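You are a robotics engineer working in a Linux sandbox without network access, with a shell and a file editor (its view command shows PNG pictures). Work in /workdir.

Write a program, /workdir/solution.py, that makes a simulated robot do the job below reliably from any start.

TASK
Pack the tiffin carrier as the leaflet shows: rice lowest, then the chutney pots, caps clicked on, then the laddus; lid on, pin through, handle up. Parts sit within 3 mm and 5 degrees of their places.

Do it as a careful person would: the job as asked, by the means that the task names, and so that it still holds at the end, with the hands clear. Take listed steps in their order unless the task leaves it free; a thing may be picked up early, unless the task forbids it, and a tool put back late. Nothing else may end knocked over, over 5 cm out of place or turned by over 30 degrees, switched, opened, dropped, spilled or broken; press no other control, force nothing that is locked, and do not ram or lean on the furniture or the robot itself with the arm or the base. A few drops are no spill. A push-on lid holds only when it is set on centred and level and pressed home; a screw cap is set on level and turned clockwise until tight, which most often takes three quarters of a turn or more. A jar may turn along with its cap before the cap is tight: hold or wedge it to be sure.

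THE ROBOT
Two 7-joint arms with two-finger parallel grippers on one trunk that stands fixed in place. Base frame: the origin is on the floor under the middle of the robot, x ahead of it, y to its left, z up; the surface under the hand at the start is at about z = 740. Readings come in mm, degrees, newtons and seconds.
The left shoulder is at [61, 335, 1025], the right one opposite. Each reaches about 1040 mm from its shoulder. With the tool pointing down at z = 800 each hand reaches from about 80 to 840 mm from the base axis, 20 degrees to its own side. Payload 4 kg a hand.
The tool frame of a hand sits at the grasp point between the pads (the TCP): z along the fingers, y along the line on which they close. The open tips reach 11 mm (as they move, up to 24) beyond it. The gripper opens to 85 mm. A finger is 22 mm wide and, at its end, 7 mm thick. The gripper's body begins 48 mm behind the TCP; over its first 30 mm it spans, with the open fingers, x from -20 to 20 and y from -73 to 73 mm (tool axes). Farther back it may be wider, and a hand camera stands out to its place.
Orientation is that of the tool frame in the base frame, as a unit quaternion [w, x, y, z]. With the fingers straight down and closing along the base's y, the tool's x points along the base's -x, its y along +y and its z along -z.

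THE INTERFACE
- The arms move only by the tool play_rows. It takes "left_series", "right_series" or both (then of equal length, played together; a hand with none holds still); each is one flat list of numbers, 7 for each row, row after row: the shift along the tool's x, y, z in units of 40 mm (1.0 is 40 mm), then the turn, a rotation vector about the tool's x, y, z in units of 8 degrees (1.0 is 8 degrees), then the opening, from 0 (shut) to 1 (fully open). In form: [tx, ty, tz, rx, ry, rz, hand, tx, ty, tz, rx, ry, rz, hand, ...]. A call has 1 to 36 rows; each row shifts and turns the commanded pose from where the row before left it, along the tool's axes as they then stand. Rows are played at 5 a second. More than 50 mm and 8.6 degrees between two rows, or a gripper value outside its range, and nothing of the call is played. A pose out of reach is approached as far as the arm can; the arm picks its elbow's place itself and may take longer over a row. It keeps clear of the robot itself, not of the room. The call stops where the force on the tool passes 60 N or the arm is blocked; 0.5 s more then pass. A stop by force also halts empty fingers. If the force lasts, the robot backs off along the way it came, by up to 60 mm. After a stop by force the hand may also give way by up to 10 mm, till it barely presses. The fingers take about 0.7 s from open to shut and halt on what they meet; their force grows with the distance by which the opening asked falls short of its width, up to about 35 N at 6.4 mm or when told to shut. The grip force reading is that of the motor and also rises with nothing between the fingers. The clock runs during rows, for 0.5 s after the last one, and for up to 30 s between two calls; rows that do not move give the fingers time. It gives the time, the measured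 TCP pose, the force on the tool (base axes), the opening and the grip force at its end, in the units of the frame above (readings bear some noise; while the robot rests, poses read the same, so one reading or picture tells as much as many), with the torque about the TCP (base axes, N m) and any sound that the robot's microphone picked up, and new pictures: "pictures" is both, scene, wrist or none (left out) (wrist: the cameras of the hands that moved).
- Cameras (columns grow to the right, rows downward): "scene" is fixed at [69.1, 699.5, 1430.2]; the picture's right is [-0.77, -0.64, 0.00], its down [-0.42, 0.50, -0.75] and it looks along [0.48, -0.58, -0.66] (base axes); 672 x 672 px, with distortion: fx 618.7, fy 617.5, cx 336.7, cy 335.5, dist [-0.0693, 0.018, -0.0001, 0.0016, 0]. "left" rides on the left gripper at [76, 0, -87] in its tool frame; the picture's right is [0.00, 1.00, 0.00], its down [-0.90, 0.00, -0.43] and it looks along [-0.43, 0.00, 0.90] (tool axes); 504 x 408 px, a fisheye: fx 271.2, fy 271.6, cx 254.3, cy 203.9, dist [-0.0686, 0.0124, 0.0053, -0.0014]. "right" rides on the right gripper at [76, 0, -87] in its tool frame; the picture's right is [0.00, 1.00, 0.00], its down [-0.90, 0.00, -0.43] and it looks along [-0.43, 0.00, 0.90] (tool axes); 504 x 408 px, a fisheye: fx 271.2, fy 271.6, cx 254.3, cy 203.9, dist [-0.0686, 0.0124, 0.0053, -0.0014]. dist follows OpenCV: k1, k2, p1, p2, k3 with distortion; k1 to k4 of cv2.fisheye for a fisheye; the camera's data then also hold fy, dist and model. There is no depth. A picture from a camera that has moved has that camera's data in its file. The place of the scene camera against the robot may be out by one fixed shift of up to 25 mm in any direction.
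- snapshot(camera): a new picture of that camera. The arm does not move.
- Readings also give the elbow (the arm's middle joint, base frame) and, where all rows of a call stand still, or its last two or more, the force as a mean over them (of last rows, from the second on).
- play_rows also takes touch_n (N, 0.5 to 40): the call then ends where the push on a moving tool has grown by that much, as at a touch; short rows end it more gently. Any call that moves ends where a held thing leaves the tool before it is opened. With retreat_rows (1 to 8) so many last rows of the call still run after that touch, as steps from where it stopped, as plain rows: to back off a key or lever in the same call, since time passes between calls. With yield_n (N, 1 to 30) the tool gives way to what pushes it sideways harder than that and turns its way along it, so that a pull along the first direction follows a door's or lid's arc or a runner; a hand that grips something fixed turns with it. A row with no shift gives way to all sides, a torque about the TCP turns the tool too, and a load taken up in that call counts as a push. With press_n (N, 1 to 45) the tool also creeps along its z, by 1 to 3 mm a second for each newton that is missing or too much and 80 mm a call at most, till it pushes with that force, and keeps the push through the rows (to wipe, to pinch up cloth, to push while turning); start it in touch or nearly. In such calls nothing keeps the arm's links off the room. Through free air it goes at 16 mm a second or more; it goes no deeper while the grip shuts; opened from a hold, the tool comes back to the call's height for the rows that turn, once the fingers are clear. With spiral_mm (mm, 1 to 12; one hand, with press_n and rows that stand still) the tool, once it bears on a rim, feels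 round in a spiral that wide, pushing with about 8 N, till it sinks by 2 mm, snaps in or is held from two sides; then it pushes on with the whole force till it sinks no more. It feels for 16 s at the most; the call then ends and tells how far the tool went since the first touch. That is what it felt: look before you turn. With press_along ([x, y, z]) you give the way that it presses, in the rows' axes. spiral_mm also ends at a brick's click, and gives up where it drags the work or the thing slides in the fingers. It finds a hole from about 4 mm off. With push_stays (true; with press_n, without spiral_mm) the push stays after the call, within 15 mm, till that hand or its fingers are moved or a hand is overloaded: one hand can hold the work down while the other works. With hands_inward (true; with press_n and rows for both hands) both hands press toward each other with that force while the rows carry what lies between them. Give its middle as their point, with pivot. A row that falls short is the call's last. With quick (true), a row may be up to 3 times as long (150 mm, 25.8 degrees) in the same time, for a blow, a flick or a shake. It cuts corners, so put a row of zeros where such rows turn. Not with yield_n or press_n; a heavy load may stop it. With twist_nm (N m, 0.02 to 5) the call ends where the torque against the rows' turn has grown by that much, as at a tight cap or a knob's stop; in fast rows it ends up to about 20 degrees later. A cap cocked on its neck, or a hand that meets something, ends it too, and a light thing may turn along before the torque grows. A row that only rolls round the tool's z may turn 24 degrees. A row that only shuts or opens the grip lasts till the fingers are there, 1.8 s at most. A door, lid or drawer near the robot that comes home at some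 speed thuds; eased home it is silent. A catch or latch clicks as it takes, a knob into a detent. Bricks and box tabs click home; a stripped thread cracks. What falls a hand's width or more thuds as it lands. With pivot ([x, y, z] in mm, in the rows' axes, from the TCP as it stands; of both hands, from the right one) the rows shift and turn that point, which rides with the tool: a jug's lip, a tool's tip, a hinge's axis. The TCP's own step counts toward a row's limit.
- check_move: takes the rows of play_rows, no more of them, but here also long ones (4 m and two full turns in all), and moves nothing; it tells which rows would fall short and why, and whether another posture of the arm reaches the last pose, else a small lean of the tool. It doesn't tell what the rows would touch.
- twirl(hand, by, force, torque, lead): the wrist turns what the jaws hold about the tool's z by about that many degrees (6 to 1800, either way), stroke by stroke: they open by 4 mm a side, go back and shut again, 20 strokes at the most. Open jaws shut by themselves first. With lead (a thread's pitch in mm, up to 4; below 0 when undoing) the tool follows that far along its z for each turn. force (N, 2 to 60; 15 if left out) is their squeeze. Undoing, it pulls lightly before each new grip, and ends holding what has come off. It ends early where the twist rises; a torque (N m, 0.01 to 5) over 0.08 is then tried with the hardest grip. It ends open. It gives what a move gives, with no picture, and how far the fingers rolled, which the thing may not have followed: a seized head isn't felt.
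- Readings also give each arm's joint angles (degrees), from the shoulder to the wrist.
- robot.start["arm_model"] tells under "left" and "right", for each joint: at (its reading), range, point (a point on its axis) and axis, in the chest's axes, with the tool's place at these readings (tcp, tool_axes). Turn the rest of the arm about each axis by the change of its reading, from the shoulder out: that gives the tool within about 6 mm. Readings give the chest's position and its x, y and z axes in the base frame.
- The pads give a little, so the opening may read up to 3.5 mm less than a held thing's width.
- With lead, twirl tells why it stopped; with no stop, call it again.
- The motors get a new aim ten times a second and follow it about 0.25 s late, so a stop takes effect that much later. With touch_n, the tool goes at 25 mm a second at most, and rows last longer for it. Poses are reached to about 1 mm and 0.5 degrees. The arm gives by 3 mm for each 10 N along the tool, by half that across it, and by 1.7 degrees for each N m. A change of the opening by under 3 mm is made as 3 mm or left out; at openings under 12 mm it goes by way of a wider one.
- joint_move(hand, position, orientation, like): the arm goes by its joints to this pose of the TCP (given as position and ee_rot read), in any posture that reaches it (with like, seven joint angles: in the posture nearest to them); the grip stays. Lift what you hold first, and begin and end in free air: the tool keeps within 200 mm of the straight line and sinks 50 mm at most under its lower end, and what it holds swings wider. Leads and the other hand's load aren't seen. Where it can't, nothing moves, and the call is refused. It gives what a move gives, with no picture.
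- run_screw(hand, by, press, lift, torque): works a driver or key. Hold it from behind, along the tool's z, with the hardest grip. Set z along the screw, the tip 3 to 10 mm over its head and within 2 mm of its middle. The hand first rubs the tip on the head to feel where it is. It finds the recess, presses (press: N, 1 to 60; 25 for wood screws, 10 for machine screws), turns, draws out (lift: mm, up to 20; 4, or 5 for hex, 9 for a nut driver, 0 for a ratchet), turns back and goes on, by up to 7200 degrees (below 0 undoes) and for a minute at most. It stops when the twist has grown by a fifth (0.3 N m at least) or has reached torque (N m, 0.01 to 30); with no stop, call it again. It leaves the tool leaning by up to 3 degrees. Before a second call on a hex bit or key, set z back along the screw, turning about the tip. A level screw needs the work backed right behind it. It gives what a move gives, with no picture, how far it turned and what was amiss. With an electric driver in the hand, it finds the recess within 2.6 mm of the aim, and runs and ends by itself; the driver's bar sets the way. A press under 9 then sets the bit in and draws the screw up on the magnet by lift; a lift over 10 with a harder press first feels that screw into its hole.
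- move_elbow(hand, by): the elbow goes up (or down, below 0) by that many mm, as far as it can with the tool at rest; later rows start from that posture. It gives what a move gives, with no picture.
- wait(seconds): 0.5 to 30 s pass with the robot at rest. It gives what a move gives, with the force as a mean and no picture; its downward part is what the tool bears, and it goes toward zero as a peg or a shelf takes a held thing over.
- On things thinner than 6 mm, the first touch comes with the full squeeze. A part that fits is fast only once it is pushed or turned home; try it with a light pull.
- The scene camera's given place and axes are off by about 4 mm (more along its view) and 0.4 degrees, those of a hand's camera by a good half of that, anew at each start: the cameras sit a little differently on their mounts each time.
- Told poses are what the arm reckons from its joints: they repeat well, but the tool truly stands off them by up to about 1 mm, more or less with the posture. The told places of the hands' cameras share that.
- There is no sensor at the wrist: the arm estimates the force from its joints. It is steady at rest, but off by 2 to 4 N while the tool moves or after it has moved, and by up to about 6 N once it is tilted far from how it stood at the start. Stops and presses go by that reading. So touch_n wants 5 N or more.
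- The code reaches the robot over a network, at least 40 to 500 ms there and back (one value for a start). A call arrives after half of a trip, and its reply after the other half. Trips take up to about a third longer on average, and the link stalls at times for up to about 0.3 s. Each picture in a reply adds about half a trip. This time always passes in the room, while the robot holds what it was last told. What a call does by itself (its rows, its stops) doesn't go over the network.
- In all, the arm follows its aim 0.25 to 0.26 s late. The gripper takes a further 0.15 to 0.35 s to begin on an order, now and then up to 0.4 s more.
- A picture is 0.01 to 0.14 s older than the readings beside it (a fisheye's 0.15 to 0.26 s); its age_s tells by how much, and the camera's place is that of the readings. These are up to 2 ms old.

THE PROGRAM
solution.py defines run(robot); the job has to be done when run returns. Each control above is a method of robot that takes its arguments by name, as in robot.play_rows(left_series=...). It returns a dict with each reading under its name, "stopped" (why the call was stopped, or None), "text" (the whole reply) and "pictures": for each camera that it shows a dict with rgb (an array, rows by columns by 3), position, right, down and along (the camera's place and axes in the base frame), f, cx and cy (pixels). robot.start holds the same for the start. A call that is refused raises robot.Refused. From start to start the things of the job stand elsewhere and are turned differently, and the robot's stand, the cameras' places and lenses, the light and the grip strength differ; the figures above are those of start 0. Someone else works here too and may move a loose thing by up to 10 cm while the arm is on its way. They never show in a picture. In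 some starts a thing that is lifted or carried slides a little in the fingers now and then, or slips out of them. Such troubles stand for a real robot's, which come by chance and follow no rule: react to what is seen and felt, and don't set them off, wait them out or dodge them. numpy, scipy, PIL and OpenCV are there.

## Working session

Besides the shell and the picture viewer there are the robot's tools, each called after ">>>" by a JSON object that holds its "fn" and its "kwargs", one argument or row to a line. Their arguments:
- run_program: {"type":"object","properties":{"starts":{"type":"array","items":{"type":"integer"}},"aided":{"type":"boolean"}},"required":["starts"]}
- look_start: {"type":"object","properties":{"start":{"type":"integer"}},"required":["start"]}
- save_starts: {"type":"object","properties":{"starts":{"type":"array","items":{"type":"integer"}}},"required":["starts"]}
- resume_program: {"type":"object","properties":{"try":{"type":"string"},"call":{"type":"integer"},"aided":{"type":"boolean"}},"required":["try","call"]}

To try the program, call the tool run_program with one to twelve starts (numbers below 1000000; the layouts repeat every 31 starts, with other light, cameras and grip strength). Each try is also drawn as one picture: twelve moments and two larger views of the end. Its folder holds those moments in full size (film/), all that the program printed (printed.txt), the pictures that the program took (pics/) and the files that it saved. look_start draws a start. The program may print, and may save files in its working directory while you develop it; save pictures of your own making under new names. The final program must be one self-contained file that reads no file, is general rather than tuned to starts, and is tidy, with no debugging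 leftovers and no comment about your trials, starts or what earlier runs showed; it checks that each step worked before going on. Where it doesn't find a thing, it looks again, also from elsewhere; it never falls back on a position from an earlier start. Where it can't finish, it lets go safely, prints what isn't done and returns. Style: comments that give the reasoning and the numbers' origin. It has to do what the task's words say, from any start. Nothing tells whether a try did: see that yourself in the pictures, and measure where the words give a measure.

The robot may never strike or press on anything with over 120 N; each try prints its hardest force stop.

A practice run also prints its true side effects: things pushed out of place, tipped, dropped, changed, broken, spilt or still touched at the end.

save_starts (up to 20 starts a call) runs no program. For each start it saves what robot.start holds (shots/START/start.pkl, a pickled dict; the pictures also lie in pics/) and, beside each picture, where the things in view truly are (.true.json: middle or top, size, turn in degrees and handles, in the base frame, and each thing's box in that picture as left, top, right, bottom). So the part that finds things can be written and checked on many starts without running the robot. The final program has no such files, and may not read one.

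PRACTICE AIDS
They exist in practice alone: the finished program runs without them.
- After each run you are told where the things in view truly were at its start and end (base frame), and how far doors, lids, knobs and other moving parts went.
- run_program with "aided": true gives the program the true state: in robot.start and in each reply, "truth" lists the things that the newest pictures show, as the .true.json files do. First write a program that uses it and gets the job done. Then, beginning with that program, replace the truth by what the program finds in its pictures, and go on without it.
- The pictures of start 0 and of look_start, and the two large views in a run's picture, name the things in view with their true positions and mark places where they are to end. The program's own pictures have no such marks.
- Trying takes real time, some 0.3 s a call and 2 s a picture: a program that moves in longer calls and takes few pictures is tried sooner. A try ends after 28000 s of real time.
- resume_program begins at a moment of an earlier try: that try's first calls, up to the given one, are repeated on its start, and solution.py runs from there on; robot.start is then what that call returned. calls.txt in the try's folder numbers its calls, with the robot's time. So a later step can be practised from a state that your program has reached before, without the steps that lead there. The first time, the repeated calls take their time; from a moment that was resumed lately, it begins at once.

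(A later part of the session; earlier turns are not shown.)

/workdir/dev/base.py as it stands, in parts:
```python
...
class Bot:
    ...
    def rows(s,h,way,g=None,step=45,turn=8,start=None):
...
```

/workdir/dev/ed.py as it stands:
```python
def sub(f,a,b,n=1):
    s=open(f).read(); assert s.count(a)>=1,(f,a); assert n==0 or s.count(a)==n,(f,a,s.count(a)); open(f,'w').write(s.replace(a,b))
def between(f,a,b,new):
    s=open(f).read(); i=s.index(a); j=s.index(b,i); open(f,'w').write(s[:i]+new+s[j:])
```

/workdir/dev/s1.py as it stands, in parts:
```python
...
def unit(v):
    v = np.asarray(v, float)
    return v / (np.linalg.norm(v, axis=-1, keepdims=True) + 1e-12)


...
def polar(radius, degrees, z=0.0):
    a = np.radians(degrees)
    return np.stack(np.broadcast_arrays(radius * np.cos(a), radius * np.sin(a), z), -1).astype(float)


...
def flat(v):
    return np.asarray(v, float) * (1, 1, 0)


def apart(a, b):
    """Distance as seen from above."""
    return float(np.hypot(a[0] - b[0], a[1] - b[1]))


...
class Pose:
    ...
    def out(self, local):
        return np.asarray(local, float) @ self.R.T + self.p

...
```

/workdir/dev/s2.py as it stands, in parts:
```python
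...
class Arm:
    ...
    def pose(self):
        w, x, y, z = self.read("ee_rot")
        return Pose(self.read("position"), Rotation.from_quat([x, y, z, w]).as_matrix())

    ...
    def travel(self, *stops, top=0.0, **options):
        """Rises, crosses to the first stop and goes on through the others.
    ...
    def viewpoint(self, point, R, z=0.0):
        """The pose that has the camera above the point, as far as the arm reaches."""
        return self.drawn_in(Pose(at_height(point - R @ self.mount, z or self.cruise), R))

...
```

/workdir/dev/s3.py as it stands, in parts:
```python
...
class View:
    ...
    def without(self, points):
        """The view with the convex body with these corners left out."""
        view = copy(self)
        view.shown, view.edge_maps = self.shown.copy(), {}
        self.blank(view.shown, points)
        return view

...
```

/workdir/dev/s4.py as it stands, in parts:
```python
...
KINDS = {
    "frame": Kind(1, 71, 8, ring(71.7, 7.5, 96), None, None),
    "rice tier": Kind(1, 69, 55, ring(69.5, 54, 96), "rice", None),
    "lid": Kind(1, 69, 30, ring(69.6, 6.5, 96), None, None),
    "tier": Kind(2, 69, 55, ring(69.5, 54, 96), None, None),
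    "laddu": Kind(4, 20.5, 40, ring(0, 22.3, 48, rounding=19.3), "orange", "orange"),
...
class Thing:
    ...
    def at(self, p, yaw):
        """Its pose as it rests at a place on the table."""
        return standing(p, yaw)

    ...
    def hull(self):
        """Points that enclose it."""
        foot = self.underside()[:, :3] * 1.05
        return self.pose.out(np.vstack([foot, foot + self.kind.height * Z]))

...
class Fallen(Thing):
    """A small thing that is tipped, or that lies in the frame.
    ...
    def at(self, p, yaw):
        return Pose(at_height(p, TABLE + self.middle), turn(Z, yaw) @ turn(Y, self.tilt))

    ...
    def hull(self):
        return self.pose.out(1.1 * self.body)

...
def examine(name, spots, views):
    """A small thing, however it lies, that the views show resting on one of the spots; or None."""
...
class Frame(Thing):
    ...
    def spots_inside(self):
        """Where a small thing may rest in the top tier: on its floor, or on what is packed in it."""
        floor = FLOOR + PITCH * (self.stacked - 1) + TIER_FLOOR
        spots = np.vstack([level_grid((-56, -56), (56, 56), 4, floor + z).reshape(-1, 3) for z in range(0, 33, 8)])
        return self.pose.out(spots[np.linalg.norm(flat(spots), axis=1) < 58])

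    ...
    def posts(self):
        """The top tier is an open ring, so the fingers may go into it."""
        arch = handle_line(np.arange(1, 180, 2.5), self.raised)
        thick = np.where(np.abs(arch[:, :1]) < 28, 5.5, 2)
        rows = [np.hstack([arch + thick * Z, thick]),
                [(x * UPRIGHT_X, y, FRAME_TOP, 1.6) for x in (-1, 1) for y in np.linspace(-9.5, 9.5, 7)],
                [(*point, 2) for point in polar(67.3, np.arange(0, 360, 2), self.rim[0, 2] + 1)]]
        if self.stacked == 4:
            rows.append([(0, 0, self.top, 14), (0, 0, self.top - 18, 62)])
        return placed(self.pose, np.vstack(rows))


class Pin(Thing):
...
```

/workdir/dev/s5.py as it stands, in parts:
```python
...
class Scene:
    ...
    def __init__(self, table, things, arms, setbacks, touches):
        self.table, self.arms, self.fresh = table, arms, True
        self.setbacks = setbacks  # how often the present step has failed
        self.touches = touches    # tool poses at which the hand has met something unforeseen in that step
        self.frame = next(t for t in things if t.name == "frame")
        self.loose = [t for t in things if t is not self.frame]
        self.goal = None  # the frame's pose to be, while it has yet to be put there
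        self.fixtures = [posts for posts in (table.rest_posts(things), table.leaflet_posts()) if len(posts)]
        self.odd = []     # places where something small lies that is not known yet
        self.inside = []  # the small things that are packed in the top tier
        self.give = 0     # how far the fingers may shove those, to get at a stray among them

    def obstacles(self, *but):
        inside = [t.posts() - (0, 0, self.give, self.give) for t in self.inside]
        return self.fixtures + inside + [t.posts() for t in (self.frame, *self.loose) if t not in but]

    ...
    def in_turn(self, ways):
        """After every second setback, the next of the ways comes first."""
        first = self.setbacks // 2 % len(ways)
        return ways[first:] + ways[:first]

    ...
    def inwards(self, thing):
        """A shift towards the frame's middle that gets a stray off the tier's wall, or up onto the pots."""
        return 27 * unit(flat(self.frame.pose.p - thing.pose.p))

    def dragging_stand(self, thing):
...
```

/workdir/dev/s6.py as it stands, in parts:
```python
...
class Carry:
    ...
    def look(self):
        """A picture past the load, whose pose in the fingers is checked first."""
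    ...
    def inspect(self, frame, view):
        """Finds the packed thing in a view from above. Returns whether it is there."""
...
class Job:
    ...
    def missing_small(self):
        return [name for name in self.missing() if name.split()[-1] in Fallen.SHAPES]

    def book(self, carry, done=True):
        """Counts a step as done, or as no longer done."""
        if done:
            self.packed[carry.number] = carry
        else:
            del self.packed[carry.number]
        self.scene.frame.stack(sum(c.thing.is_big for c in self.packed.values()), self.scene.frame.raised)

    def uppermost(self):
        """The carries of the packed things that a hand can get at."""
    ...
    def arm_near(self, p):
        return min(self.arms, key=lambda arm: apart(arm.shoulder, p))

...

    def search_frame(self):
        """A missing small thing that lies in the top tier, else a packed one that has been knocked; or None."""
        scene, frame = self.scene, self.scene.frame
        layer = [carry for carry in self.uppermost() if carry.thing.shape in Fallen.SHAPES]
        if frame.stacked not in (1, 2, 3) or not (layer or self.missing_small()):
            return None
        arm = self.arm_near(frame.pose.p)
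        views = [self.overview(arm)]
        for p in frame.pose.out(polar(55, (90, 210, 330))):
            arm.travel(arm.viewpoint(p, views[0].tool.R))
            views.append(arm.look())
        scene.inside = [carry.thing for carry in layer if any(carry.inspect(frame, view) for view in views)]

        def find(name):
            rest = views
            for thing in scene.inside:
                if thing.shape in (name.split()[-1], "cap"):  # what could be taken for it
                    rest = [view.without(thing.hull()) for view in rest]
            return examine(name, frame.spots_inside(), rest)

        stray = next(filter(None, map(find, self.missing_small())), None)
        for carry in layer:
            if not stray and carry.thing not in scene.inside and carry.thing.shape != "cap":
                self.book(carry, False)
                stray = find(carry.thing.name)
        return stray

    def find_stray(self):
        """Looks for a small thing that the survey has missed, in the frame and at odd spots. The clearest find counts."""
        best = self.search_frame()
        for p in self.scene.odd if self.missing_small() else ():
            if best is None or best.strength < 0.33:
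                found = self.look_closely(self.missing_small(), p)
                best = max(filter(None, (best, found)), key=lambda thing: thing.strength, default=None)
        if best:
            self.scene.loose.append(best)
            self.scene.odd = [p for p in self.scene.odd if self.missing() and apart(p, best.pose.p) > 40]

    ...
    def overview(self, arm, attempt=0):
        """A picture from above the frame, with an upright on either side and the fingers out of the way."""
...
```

```bash
cd /workdir/dev; cat > p47.py <<'E'
from ed import *
sub('s4.py','''        if self.stacked == 4:
            rows.append([(0, 0, self.top, 14), (0, 0, self.top - 18, 62)])
''','''        if self.stacked == 4:
            rows.append([(0, 0, self.top, 14), (0, 0, self.top - 18, 62)])
        elif self.stacked:
            rows.append([(0, 0, self.top - KINDS["tier"].height, 66)])
''')
sub('s5.py','''        self.inside = []  # the small things that are packed in the top tier
''','''        self.inside = []  # the small things in the top tier
''')
sub('s5.py','for t in self.inside]\n        return self.fixtures','for t in self.inside if t not in but]\n        return self.fixtures')
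sub('s5.py','''        """A shift towards the frame's middle that gets a stray off the tier's wall, or up onto the pots."""
        return 27 * unit(flat(self.frame.pose.p - thing.pose.p))
''','''        """A shift towards the frame's middle. 27 mm tip a cap from the tier's wall onto the pots, but it may rock back."""
        way = flat(self.frame.pose.p - thing.pose.p)
        return min(27 + 5 * self.setbacks, np.linalg.norm(way)) * unit(way)
''')
between('s6.py','    def search_frame(self):','    def find_stray(self):','''    def search_frame(self):
        """A small thing that is astray in the top tier, or None. Of several, one that the hand can get at."""
        scene, frame = self.scene, self.scene.frame
        layer, scene.inside = [carry for carry in self.uppermost() if carry.thing.shape in Fallen.SHAPES], []
        if frame.stacked not in (1, 2, 3) or not (layer or self.missing_small()):
            return None
        arm = self.arm_near(frame.pose.p)
        views, strays = [self.overview(arm)], []
        for p in frame.pose.out(polar(55, (90, 210, 330))):
            arm.travel(arm.viewpoint(p, views[0].tool.R))
            views.append(arm.look())
        # What is over 6 mm off is packed anew, as a nudging finger would meet its neighbour; a cap stays on its pot.
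        scene.inside = [carry.thing for carry in layer if any(carry.inspect(frame, view) for view in views)
                        and (carry.thing.shape == "cap" or apart(carry.seen, carry.aim) < 6)]

        def find(name):
            rest = views
            for thing in scene.inside + strays:
                if thing.shape in (name.split()[-1], "cap"):  # what could be taken for it
                    rest = [view.without(thing.hull()) for view in rest]
            strays.extend(filter(None, [examine(name, frame.spots_inside(), rest)]))

        for name in self.missing_small():
            find(name)
        may_be_hidden = bool(strays) and not self.setbacks  # under a stray that has yet to be tried for
        for carry in layer:
            if carry.thing not in scene.inside and carry.thing.shape != "cap" and not may_be_hidden:
                self.book(carry, False)
                find(carry.thing.name)
        if strays:
            scene.inside += strays
            stray = next(filter(scene.any_stand, scene.in_turn(strays)), strays[0])
            scene.inside.remove(stray)
            return stray

''')
E
python3 p47.py; bash mk2.sh s1.py s2.py s3.py s4.py s5.py s6.py && python3 lint.py; awk 'length>124{print FILENAME": "FNR": "length}' s?.py; (timeout 500 python3 sim.py 0 > o1.txt 2>&1 &  timeout 500 python3 sim.py 1 > o2.txt 2>&1; wait); cat o1.txt o2.txt | cut -c1-250
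```

```text
undefined set()
unused {'_'}
self attrs set()
lines 2522 long [1430]
s4.py: 469: 125
s5.py: 62: 125
s5.py: 221: 131
s6.py: 324: 125
022_start0 16: 0s [pin r15r17 [ 743. -229.]>[ 546. -205.]] H ['l'] 2s
020_start2 16: [pin r16r15 [803.  -3.]>[ 504. -583.]] [frame r0r20 [600. -43.]>[600. -43.] by 10] 4s [cap r25r20 [845. -44.]>[ 567. -331.]] [laddu r35sr9 [ 722. -108.]>[ 567. -289.]] H ['r'] 6s
031_start4 16: [frame l0r20 [469.  33.]>[465.  35.] by 30] 1s [pin r0r20 [ 725. -164.]>[ 546. -205.]] H ['r'] 3s
025_start6 16: [frame l0r20 [677.  53.]>[615. -10.] by -50] 1s [pin r15r20 [ 786. -143.]>[ 546. -226.]] H ['r'] 3s
027_start8 16: [frame l0r20 [584.  91.]>[570.  50.] by 10] 5s cap r6 H ['l'] 7s
031_start10 16: [pin r0r20 [ 493. -734.]>[ 357. -751.]] [frame r0r20 [ 488. -414.]>[ 510. -430.] by -110] 4s [red pot r15r11 [ 291. -418.]>[ 126. -835.]] cap r4 H ['r'] 6s
031_start13 16: [pin r40r20 [ 815. -168.]>[ 525. -520.]] [frame l0r20 [568. -50.]>[555. -40.] by 10] 4s H ['r'] 6s
020_start17 16: [frame l0r20 [482.  84.]>[465.  95.] by -40] 1s [pin l15r20 [752. -23.]>[ 525. -121.]] H ['l'] 2s
020_start22 16: [pin r0r20 [ 701. -456.]>[ 588. -352.]] [frame l0r20 [561. -73.]>[570. -55.] by 100] 6s lad r4 H ['r'] 7s
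027_start26 16: [frame r0r20 [556. -83.]>[556. -83.] by 150] 1s [pin l40r20 [814. -89.]>[525. 131.]] H ['r'] 2s
025_start1 16: [frame l0r20 [572. -39.]>[600. -10.] by 10] 1s [pin r15r15 [ 815. -255.]>[ 567. -289.]] H ['r'] 3s
025_start3 16: [frame r0r20 [648. -22.]>[615. -25.] by 120] 2s H ['r'] 4s
025_start5 16: [frame l0r20 [558. -32.]>[540. -25.] by 20] 8s lad r4 [pin r0r20 [ 735. -395.]>[ 567. -289.]] H ['r'] 11s
025_start7 16: [frame l0r20 [543.  18.]>[570. -10.] by 10] 1s [pin r0r20 [ 482. -380.]>[ 546. -247.]] H ['r'] 3s
031_start9 16: [frame l0r20 [596.  57.]>[600.   5.] by -160] 2s [red pot l35r9 [759.  60.]>[504. 215.]] H ['r'] 4s
020_start11 16: [frame l0r20 [585.  74.]>[570.  50.] by 160] 1s H ['l'] 3s
031_start15 16: [pin r15r14 [ 670. -225.]>[ 588. -415.]] 1s H ['r'] 2s
031_start18 16: [pin r0r20 [ 643. -261.]>[ 546. -457.]] [frame r0r20 [609. -35.]>[609. -35.] by -90] 6s lad r5 H ['r'] 8s
027_start25 16: [pin r0r7 [ 308. -770.]>[  84. -835.]] [frame r0r20 [ 492. -506.]>[ 495. -505.] by 50] 8s H ['r'] 10s
027_start30 16: [frame l0r20 [569.  51.]>[600.   5.] by 10] 1s [pin r25r20 [ 874. -104.]>[ 546. -247.]] H ['r'] 3s
```

```bash
cd /workdir/dev; cat lint.py; awk 'length>120{print FILENAME":"FNR": "length}' s?.py | wc -l; awk 'length>124{print FILENAME":"FNR": "$0}' s?.py
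```

```text
import ast,sys,builtins,re
s=open('/workdir/solution.py').read(); s=s.split('# ======================= DEV ONLY')[0]; t=ast.parse(s)
defs=set(dir(builtins)); uses=set(); attrs=set(); adefs=set()
for n in ast.walk(t):
    if isinstance(n,(ast.FunctionDef,ast.ClassDef)): defs.add(n.name); adefs.add(n.name)
    elif isinstance(n,ast.arg): defs.add(n.arg)
    elif isinstance(n,ast.alias): defs.add((n.asname or n.name).split('.')[0])
    elif isinstance(n,ast.ExceptHandler) and n.name: defs.add(n.name)
    elif isinstance(n,ast.Name): (uses if isinstance(n.ctx,ast.Load) else defs).add(n.id)
    elif isinstance(n,ast.Attribute): (attrs if isinstance(n.ctx,ast.Load) else adefs).add(n.attr)
print('undefined',uses-defs)
print('unused',{d for d in (defs|adefs)-set(dir(builtins)) if d not in uses|attrs and not d.startswith('__')})
print('self attrs',{a for a in re.findall(r'(?:self|scene|carry|job|thing|frame|arm)\.(\w+)',s) if a not in adefs|defs})
print('lines',s.count('\n'),'long',[i+1 for i,l in enumerate(s.split('\n')) if len(l)>125])
21
s4.py:469:         return placed(rest, np.array([(x, y, 25 if abs(x) > 50 else 8, 7) for x in range(-64, 65, 8) for y in (-14, 0, 14)]))
s5.py:62:     """Holds on both faces of a steep cap's upper edge. The hand rolls with it to within 25 degrees; the jaws do the rest."""
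s5.py:221:             span = [(x, y * (hold.opening / 2 + 7), tip_reach(hold.width), 0) for x in (-PAD, PAD) for y in np.linspace(-1, 1, 30)]
s6.py:324:         tips = tips_at(held.out(self.in_hand.out(self.thing.kind.height * Z)) + PAD * np.sign(across[2]) * across, held.R, 0)
```

```bash
cd /workdir/dev; cat mk2.sh; awk 'length>124 {print FILENAME": "FNR": "$0}' s1.py s2.py s3.py s4.py s5.py s6.py; wc -l s?.py
```

```text
#!/bin/bash
cd /workdir/dev; cat "$@" > /workdir/solution.py
s4.py: 469:         return placed(rest, np.array([(x, y, 25 if abs(x) > 50 else 8, 7) for x in range(-64, 65, 8) for y in (-14, 0, 14)]))
s5.py: 62:     """Holds on both faces of a steep cap's upper edge. The hand rolls with it to within 25 degrees; the jaws do the rest."""
s5.py: 221:             span = [(x, y * (hold.opening / 2 + 7), tip_reach(hold.width), 0) for x in (-PAD, PAD) for y in np.linspace(-1, 1, 30)]
s6.py: 324:         tips = tips_at(held.out(self.in_hand.out(self.thing.kind.height * Z)) + PAD * np.sign(across[2]) * across, held.R, 0)
   208 s1.py
   225 s2.py
   269 s3.py
   507 s4.py
   467 s5.py
   846 s6.py
  2522 total
```

```bash
cd /workdir/dev; sed -n 460,472p s4.py; echo -----; sed -n 58,80p s5.py; echo -----; sed -n 212,230p s5.py; echo -----; sed -n 315,332p s6.py
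```

```text
        wood = sum(self.level(8)[colour] for colour in ("wood", "orange", "red"))
        for thing in things:
            if thing.shape != "pin":
                wood[np.linalg.norm(self.grid - thing.pose.p, axis=2) < thing.kind.radius + 8] = 0
        cells = self.patch(cv2.morphologyEx(wood, cv2.MORPH_CLOSE, self.disc(9)), 21)  # the pin may lie across it
        if cells is None:
            return np.zeros((0, 4))
        middle, sides, angle = cv2.minAreaRect(cells)
        rest = standing((*middle, TABLE), angle + 90 * (sides[1] > sides[0]))
        return placed(rest, np.array([(x, y, 25 if abs(x) > 50 else 8, 7) for x in range(-64, 65, 8) for y in (-14, 0, 14)]))

    def leaflet_posts(self):
        """The leaflet: from its foot, the long side towards the robot, it rises at 61 degrees to 270 mm."""
-----
        return hold._replace(tool=pose.inverse() @ hold.tool)


def edge_holds(cap):
    """Holds on both faces of a steep cap's upper edge. The hand rolls with it to within 25 degrees; the jaws do the rest."""
    pose, skew = cap.pose.lifted_to(cap.middle), cap.tilt - 90
    opening = 20 + 0.4 * abs(skew)  # the fingers come down upright, so they need the more room the more it leans
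    rolls = sorted((roll for roll in range(-30, 40, 10) if abs(roll - skew) < 25), key=lambda roll: abs(roll - skew))
    for depth, roll, lean, yaw in product((8, 4), rolls, (0, -15, 15, -30), (90, 270)):
        R = turn(pose.R[:, 1], roll) @ pointing_down(cap.yaw + yaw, lean)
        hold = make_hold(pose.out(-22 * X), R, depth, opening, 2 * cap.half, opening)
        yield hold._replace(tool=pose.inverse() @ hold.tool)


def table_holds(thing):
    """Holds for moving a thing about on the table, the surest first."""
    shape = thing.shape
    if isinstance(thing, Fallen):
        # It may lie anyhow in a tier, where there is little room, so a wide sample of holds is tried.
        sample = np.random.default_rng().uniform((0, -35, -10, 4, 7), (360, 25, 10, 9, 18), (1000, 5))
        holds = filter(None, (stray_hold(thing, *way) for way in chain(product((0, 180, 90, 270), (0, -15)), sample)))
        return chain(edge_holds(thing) if thing.is_steep else (), holds)
    if shape == "frame":
-----
        """The obstacles' shapes have some margin of their own."""
        return 0.5 if self.setbacks > 3 or isinstance(thing, Fallen) else 3

    def room(self, stand, obstacles):
        """The least gap on the way up from a stand. What the load starts on or beside doesn't count."""
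        arm, thing, hold = stand[:3]
        load = placed(hold.tool.inverse(), thing.underside())
        least = 20
        if isinstance(thing, Fallen):  # a tier's wall must lie neither between the finger tips nor under them
            span = [(x, y * (hold.opening / 2 + 7), tip_reach(hold.width), 0) for x in (-PAD, PAD) for y in np.linspace(-1, 1, 30)]
            least = min(least, clearance(placed(stand.pose @ hold.tool, np.array(span)), obstacles))
        for n, pose in enumerate(arm.ascent(stand.pose @ hold.tool, stand.slant, self.top(thing))):
            least = min(least, clearance(arm.balls(pose, hold.opening), obstacles))
            if any(difference(pose, touch) < 13 for touch in self.touches):  # the poses lie 25 mm apart
                return 0
            if n > 2:
                least = min(least, clearance(placed(pose, load), obstacles) + 2)
            if least < self.least_room(thing):
                break
-----
                arm.play([], still=8, press_n=force, press_along=[float(v) for v in along])
        for _ in range(4):  # the arm's springing, 0.3 mm for each newton, is taken back the way it came
            push = arm.read("force")[2] - resting
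            if push > 3:
                arm.move(arm.pose.moved(-(0.3 * push + 0.8) * arm.pose.R @ along), step=4, still=2)

    def press_with_tips(self, held):
        """Lets the cap go, presses its middle with the lowest edge of the shut fingers, and takes it again."""
        arm, across = self.arm, held.R[:, 0]
        tips = tips_at(held.out(self.in_hand.out(self.thing.kind.height * Z)) + PAD * np.sign(across[2]) * across, held.R, 0)
        arm.grip(self.hold.release)
        arm.move(held.moved(25 * Z), step=10)
        arm.grip(0)
        arm.move(tips.moved(8 * Z), step=5, still=2)
        if arm.feel(tips.moved(-12 * Z), 2):
            self.press()
        arm.move(tips.moved(8 * Z), held.moved(25 * Z), step=5)
        arm.grip(self.hold.release)
```

```bash
cd /workdir/dev; cat s6.py | sed -n 1,430p
```

```text
# ---------------------------------------------------------------- carrying

# Where the pin's tip may truly be, as mm (down, aside); a hole leaves it 2 mm of play. Bearing on the upright's top
# turns it up by 1.5 mm, and its weight turns it down.
PIN_SEARCH = ((-1.5, 0), (-1.5, 2.5), (-1.5, -2.5), (1.5, 0), (-4.5, 0), (4.5, 0), (1.5, 2.5), (1.5, -2.5), (7.5, 0))
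SLIDES = np.arange(-20, 20.1, 0.5)  # things slide straight up or down in the fingers


class Carry:
    """One thing's way in one hand, from its stand to its place."""

    def __init__(self, scene, stand, goal=None, level=None):
        self.scene, self.source = scene, stand
        self.arm, self.thing, self.hold = stand[:3]
        self.goal = goal                   # the tool's pose at which the thing is to be left
        self.level = level                 # the TCP's height, where the load has a low way there
        self.in_hand = None                # the thing's pose in tool axes, while it is held
        self.taken = self.first = None     # that pose as the fingers closed, and a picture of it
        self.slid = 0.0                    # how far it has slid since
        self.heard = self.arm.rig.clicks   # a cap may click as early as it is set down
        self.number = None                 # of the step that packs it
        self.aim = self.seen = None        # in frame axes: where it is to stand, and where it was last seen
        self.grasp = None                  # in frame axes: the tool's pose that holds it there, counted from its foot
        self.left_at = None                # the tool's pose as it let go there, until that has gone into `grasp`

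    @property
    def top(self):
        """The TCP's height for crossing the table."""
        return self.level if self.level and self.in_hand else self.scene.top(self.thing)

    def way_up(self, tool, slant=False):
        return self.arm.ascent(tool, slant, self.top)

    def rise(self, slant=False):
        self.arm.play(self.way_up(self.arm.pose, slant)[1:], still=2)

    def lower(self, way):
        """Goes down a way up, feeling for anything that has come into it."""
        for stop in way[::-1]:
            if self.arm.feel(stop, 5):
                self.scene.touches.append(self.arm.pose)
                raise Trouble(f"something is in the way of the {self.thing.name}")

    def sight(self, by):
        view, thing = self.arm.look(), self.thing
        if thing.in_view(view) and not thing.refit([view], by):
            raise Trouble(f"the {thing.name} is no longer where it was")
        return view

    def reach(self, action):
        """Brings the fingers down round the thing, acts and rises again.

        Someone may move it at any time, so it is looked at from the top, halfway and between the fingers.
        """
        arm, thing, slant = self.arm, self.thing, self.source.slant
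        thing.pose = self.source.pose

        def way():
            return self.way_up(thing.pose @ self.hold.tool, slant)

        arm.travel(way()[-1], opening=self.hold.opening)
        self.scene.check_around(thing, self.sight(10))
        try:
            self.lower(way()[4:-1:3])
            self.sight(4)
            # Among other things, or rolled so that one of them meets the table, the fingers close where they stop.
            if isinstance(thing, Fallen) or abs(way()[0].R[2, 1]) > 0.05:
                self.lower(way()[2:3])
                arm.feel(way()[0], 3)
            else:
                self.lower([way()[0], way()[2]] if slant else way()[:1])
            if not thing.still_there(arm.look()):
                raise Trouble(f"the {thing.name} is no longer where it was")
            action(self)
        finally:
            if self.in_hand is None:
                arm.pivot = np.zeros(3)
                if arm.opening != self.hold.opening:
                    arm.grip(self.hold.opening)
            up = self.way_up(arm.pose, slant)
            if self.in_hand and self.goal:
                up = self.scene.kept_low(self.source, up, self.goal)
                self.level = up[-1].p[2]
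            arm.play(up[1:], still=2)

    def squeeze(self, lightly=False):
        arm, hold = self.arm, self.hold
        if self.thing.shape == "laddu":
            # 2.5 mm short of its width gives about 6 N. With less than that, the fingers chatter.
            arm.grip(37.6)
            if arm.width < 39.9:
                asked = arm.width - 2.5
                arm.grip(44)  # the opening only follows changes of over 3 mm
                arm.grip(asked)
        else:
            # 2 mm short of a thing's width gives some 10 N, 4 mm 20 N and 7 mm the full 35 N.
            arm.grip(hold.width - (2 if lightly else 4 if self.thing.shape == "pot" else 7.5))
        if not self.grips() or arm.width > hold.width + 4:
            raise Trouble(f"the fingers missed the {self.thing.name}")

    def grips(self):
        """Whether something keeps the fingers from the opening asked.

        Free ones read up to 0.5 mm over it and, unless they are nearly shut, no force.
        """
        arm = self.arm
        return arm.width > arm.opening + 1.3 or arm.opening > 20 and arm.read("finger_force") > 1.5

    def close(self):
        seen, planned = self.arm.pose.inverse() @ self.thing.pose, self.hold.tool.inverse()
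        self.squeeze()
        self.first = self.arm.look()
        # The jaws centre a thing along their closing line, and a tier's wall across it too; the rest is as it was seen.
        self.in_hand = self.taken = planned.moved((seen.p - planned.p) * (self.thing.shape != "tier", 0, 1))
        self.arm.pivot = self.in_hand.out(PIN_TIP / 2 * X * (self.thing.shape == "pin"))

    def draw_out(self):
        """Takes the pin and frees it from the frame. If that fails it is let go, as lifting it would tip the carrier."""
        self.close()
        try:
            self.arm.move(self.arm.pose.moved(self.thing.way_out(self.scene.frame)), step=5, still=2)
        except Trouble:
            self.release()
            raise

    def release(self):
        self.arm.grip(self.hold.release)
        self.in_hand, self.arm.pivot = None, np.zeros(3)

    def let_go(self):
        """Releases the thing at its place in the frame."""
        self.left_at = self.arm.pose
        self.release()

    def slide_marks(self, view):
        """How well a view shows the load at each of the SLIDES."""
        thing, moves = self.thing, np.array(shifts(1, *np.outer(SLIDES, Z)))
        found = [evidence(thing.outline, border, view.tool @ self.taken, [view], moves)
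                 for border in (None, thing.kind.border)]
        return gaussian_filter1d(sum(total / max(count, 1) for total, count in found), 2)

    def track(self, view):
        """Follows a slide once the load shows clearly at another height, and hardly at the present one.

        Only the change since the first picture counts, which leaves the camera's errors out.
        """
        first, now = self.slide_marks(self.first) * (np.abs(SLIDES) <= 4), self.slide_marks(view)
        slides = SLIDES - SLIDES[first.argmax()]
        if 0.6 * first.max() < now.max() and now[np.abs(slides - self.slid) <= 1].max() < 0.6 * now.max():
            self.slid = slides[now.argmax()]
            self.in_hand = self.taken.moved(self.slid * Z @ view.tool.R)

    def look(self):
        """A picture past the load, whose pose in the fingers is checked first."""
        view, thing = self.arm.look(), self.thing
        if not self.grips():
            raise Slip(f"the {thing.name} has left the hand")
        if thing.is_round:
            self.track(view)
        thing.pose = view.tool @ self.in_hand
        return view.without(thing.hull()) if thing.is_round else view

    def head_end(self, view, glare=np.inf):
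        """The last row of the picture that shows the held pin's red head, or anything brighter than the glare."""
        column, row = np.int32(view.project(view.tool.out(self.taken.p)))
        tones = view.tones[:row + 35, column - 12:column + 13]
        head = (tones @ (1, 0.5, 0) > 0.62) | (tones[..., 2] > glare)  # 0.62 lies between red and wood
        return np.flatnonzero(head.mean(1) > 0.25).max(initial=0)

    def check_hold(self, view):
        """The fittings leave no room for a load that has slid far; it has to be taken anew."""
        if self.thing.shape == "pin":  # 9 rows are 4 mm of slide or 16 degrees of droop; a highlight bleaches the red
            slid = self.head_end(view, 0.5) < self.head_end(self.first) - 8
        else:
            slid = abs(self.slid) > (12 if self.thing.shape == "tier" else 7)  # a tier's droop reads as up to 5 mm more
        if slid:
            raise Trouble(f"the {self.thing.name} has slid in the fingers")

    def set_down(self, goal, early):
        """Lowers the load until it bears. Returns whether that is no more than `early` mm above the goal."""
        arm = self.arm
        if self.thing.shape == "laddu":  # its light hold would slide before a touch is felt
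            arm.feel(goal.moved(0.5 * Z), 3)
        elif not arm.feel(goal.moved(-20 * Z), 2):
            raise Trouble(f"the {self.thing.name} finds nothing to stand on")
        return arm.pose.p[2] - goal.p[2] < early

    def shift_to(self, goal):
        """Moves a load that stands in the frame by a few mm, just off its floor."""
        goal = goal.lifted_to(self.arm.pose.p[2])
        self.arm.move(self.arm.pose.moved(2 * Z), goal.moved(2 * Z), step=2, still=2)
        self.set_down(goal, 3)

    def turn_upright(self):
        """Between the strokes the fingers stay on either side of the thing, so that it can't roll off."""
        arm, thing = self.arm, self.thing
        arm.pivot = (tip_reach(self.hold.width) - PAD) * Z
        rolls = thing.shape == "cap" and thing.tilt == 180
        for start, end in strokes(self.source):
            arm.move(arm.pose.moved(3 * Z), start.moved(3 * Z), start, step=6, still=2)
            self.squeeze(lightly=rolls)
            arm.move(start.moved(18 * Z), end.moved(18 * Z), end.moved(8 * Z), step=6, still=2)
            self.set_down(end, 0)
            if rolls:
                # On its rim a cap would topple back. It is rolled 40 degrees further, turning between the pads.
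                return arm.move(arm.pose.moved(polar(-18, thing.yaw, -4)), step=3, still=2)
            arm.grip(self.hold.opening)

    def drag(self):
        """Draws a stray that leans in the tier inwards. The push is just above the force reading's error."""
        arm = self.arm
        arm.feel(arm.pose.moved(-36 * Z), 2)
        arm.move(arm.pose.moved(self.scene.inwards(self.thing)), step=1.5, press_n=7)

    def leave(self, stand):
        """Puts the load down on the table."""
        arm = self.arm

        def way():
            return self.way_up(stand.pose @ self.in_hand.inverse(), stand.slant)

        arm.travel(way()[-1], top=self.top)
        self.look()
        try:
            self.lower(way()[3:-1:3])
            self.look()
            if not self.set_down(way()[0], 22):
                raise Trouble(f"something is in the way of the {self.thing.name}")
            self.release()
            self.thing.pose = stand.pose
        finally:
            self.rise(stand.slant)

    def sight_frame(self, R):
        """Looks at the frame from above. Past any load but the pin, too little shows for more than a fine correction."""
        arm, frame = self.arm, self.scene.frame
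        arm.travel(arm.viewpoint(frame.pose.p, frame.pose.R @ R, self.top), top=self.top)
        view = self.look()
        if self.thing.is_round:
            found = frame.fit([view], shifts(4, X, Y)) or frame.shows_rim(view)
        else:
            found = frame.refit([view], 14)
        if not found:
            raise Trouble("the frame is no longer where it was")
        self.check_hold(view)
        return view

    def pack(self, fitting, pot=None):
        """Lowers the load to its place in the frame, a cap onto its pot."""
        arm, frame = self.arm, self.scene.frame
        place = Pose(at_height(pot.seen if pot else self.aim, self.aim[2]), fitting.place.R)

        def goal():
            return frame.pose @ place.moved(miss) @ self.in_hand.inverse()

        # A load that lands on a rim, 5 mm (a cap 7 mm) too high, is tried again a little to each side. Not so the
        # lid, which could catch on an upright and swing in the fingers: it is let go there, and nudged in later.
        early = {"cap": 5, "lid": 9}.get(self.thing.shape, 3.2)
        for miss in (0 * X, *polar(1.5, heading(place.p) + np.array([180, 60, 300]))):
            view = self.sight_frame(place.R @ self.in_hand.R.T)
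            seen = pot and frame.holds(pot.thing, place.p - CAP_SEAT * Z, view)
            if seen is not None:
                place = Pose(at_height(seen, place.p[2]), place.R)
            arm.move(goal().moved(fitting.entry), step=30, still=2)
            try:
                self.lower([goal().moved(25 * Z)])
                self.check_hold(self.look())
                self.lower([goal().moved(10 * Z)])
                if self.set_down(goal(), early):
                    if pot:
                        self.click(frame.pose @ Pose(self.aim, place.R) @ self.in_hand.inverse())
                    return self.let_go()
            finally:
                self.rise()
        raise Trouble(f"the {self.thing.name} does not come to rest at its height")

    def inspect(self, frame, view):
        """Finds the packed thing in a view from above. Returns whether it is there."""
        seen = frame.holds(self.thing, self.aim if self.seen is None else at_height(self.seen, self.aim[2]), view)
        if seen is not None:
            self.seen = seen
            if self.left_at:
                self.grasp, self.left_at = (frame.pose.inverse() @ self.left_at).moved(-seen), None
        return seen is not None

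    def nudge(self, frame):
        """Takes the packed thing again as it was left, and moves it to its aim."""
        arm = self.arm
        level = TABLE + self.aim[2] + self.hold.tool.p[2] + 11 * (self.thing.name == "tier")  # above the caps in it
        start = (frame.pose @ self.grasp.moved(self.seen)).lifted_to(level)
        arm.travel(arm.drawn_in(start.lifted_to(CRUISE)), opening=self.hold.release)
        arm.move(start.moved(max(TABLE + FRAME_TOP + 40 - start.p[2], 20) * Z))
        try:
            self.lower([start])
            self.squeeze()
            off = arm.pose.R @ (start.into(arm.pose.p) * (1, 0, 1))  # along the closing line, the jaws take that out
            self.shift_to(start.moved(flat(off + frame.pose.R @ (self.aim - self.seen))))
        finally:
            self.let_go()
            self.rise()

    @property
    def clicked(self):
        return self.arm.rig.clicks > self.heard

    def press(self):
        """Pushes straight down, harder and harder, until the cap clicks or the fingers slide down over it."""
        arm, level = self.arm, self.arm.pose.p[2]
        # The arm gives twice as much along the tool as across it: this way of creeping pushes straight down.
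        along, resting = unit((-Z @ arm.pose.R) * (0.5, 0.5, 1)), arm.read("force")[2]
        for force in (12, 20, 26, 32, 38, 45):
            if not self.clicked and arm.pose.p[2] > level - 5:
                arm.play([], still=8, press_n=force, press_along=[float(v) for v in along])
        for _ in range(4):  # the arm's springing, 0.3 mm for each newton, is taken back the way it came
            push = arm.read("force")[2] - resting
            if push > 3:
                arm.move(arm.pose.moved(-(0.3 * push + 0.8) * arm.pose.R @ along), step=4, still=2)

    def press_with_tips(self, held):
        """Lets the cap go, presses its middle with the lowest edge of the shut fingers, and takes it again."""
        arm, across = self.arm, held.R[:, 0]
        tips = tips_at(held.out(self.in_hand.out(self.thing.kind.height * Z)) + PAD * np.sign(across[2]) * across, held.R, 0)
        arm.grip(self.hold.release)
        arm.move(held.moved(25 * Z), step=10)
        arm.grip(0)
        arm.move(tips.moved(8 * Z), step=5, still=2)
        if arm.feel(tips.moved(-12 * Z), 2):
            self.press()
        arm.move(tips.moved(8 * Z), held.moved(25 * Z), step=5)
        arm.grip(self.hold.release)
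        self.lower([held])
        self.squeeze()

    def click(self, goal):
        """Presses the cap until it clicks. That drags the pot aside by some 3 mm, so it is then put at the goal."""
        level = self.arm.pose.p[2]
        with suppress(Trouble):  # once it has clicked, the cap must be let go whatever happens
            self.press()
            if not self.clicked:  # a weak grip bears only 20 N, which is less than some caps take
                self.press_with_tips(self.arm.pose.lifted_to(level))
            if self.clicked:
                self.shift_to(goal)
        if not self.clicked:
            raise Trouble("the cap does not click")

    def thread(self, fitting):
        """Pushes the pin through both uprights."""
        arm, frame, place = self.arm, self.scene.frame, fitting.place

        def goal(tip, z=HOLE_Z):
            return frame.pose @ Pose((tip + PIN_TIP, 0, z), place.R) @ self.in_hand.inverse()

        def strain():
            view = self.look()
            self.check_hold(view)
            return np.array([arm.read("force") @ frame.pose.R[:, 0], frame.tipping(view)])

        def goes_to(tip, free):
            """A pin that misses a hole tips the carrier by 2 degrees, with 3 to 5 N. One sign alone may be noise."""
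            now = arm.pose.out(self.in_hand.out(PIN_TIP * X))
            arm.move(arm.pose.moved(frame.pose.out((tip, 0, HOLE_Z)) - now), step=3, still=3)
            return (strain() - free) @ (1, 1.5) < 4.5

        def passes(hole):
            arm.move(goal(hole + 7), step=6, still=3)
            free = strain()
            return goes_to(hole - 12, free) and goes_to(hole - 22, free)

        for down, aside in PIN_SEARCH:
            self.in_hand = self.taken
            self.sight_frame(place.R @ self.in_hand.R.T)
            # A pin that has drooped in the fingers is turned back by bearing its end on the upright's top.
            arm.travel(*self.way_up(goal(UPRIGHT_X - 30, FRAME_TOP + 1))[::-1], top=self.top)
            arm.move(*(goal(UPRIGHT_X + tip, FRAME_TOP + 10) for tip in (-30, 14)), goal(UPRIGHT_X + 14), step=10)
            self.in_hand = self.taken @ Pose(0 * X, turn((0, down, aside), np.degrees(1 / PIN_TIP)))
            try:
                if passes(UPRIGHT_X) and passes(-UPRIGHT_X):
                    arm.move(goal(place.p[0] - PIN_TIP), step=4, still=2)
                    self.let_go()
                    return arm.move(arm.pose.moved(-50 * arm.pose.R[:, 2]), step=15)
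            finally:
                if self.in_hand is not None:
                    arm.move(goal(UPRIGHT_X + 14), step=8)
        raise Trouble("the pin does not find its holes")


# --------------------------------------------------------------------- job

# Bearing, distance, roll and lean of the views over the table; the rolled ones help to calibrate.
SURVEY = ((22, 380, 0, -20), (22, 600, 0, -20), (-18, 600, 0, -20), (-18, 380, 0, -20), (0, 500, 100, 0), (0, 500, -100, 0))


class Job:
    def __init__(self, robot):
        self.rig = Rig(robot)
        self.arms = list(self.rig.arms)
        self.scene = self.carry = self.active = None
        self.packed = {}           # the carry of each step that is done, by the step's number
        self.offset = np.zeros(3)  # how far the top tier stands off the frame's middle
        self.surveys, self.setbacks, self.finished = 0, 0, False

    @property
    def todo(self):
        return [number for number in range(len(STEPS)) if number not in self.packed]

    def missing(self):
        return Counter(STEPS[number].name for number in self.todo) - Counter(thing.name for thing in self.scene.loose)

    def missing_small(self):
        return [name for name in self.missing() if name.split()[-1] in Fallen.SHAPES]

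    def book(self, carry, done=True):
        """Counts a step as done, or as no longer done."""
        if done:
            self.packed[carry.number] = carry
        else:
            del self.packed[carry.number]
        self.scene.frame.stack(sum(c.thing.is_big for c in self.packed.values()), self.scene.frame.raised)

    def uppermost(self):
        """The carries of the packed things that a hand can get at."""
        layer = {}
        for number, carry in sorted(self.packed.items()):
            # A tier or the lid hides all that came before, and the hand can't get at it under what comes after.
            layer = {slot: c for slot, c in layer.items() if not (c.thing.is_big or carry.thing.is_big)}
            layer[round(heading(STEPS[number].place))] = carry
        return list(layer.values())
```

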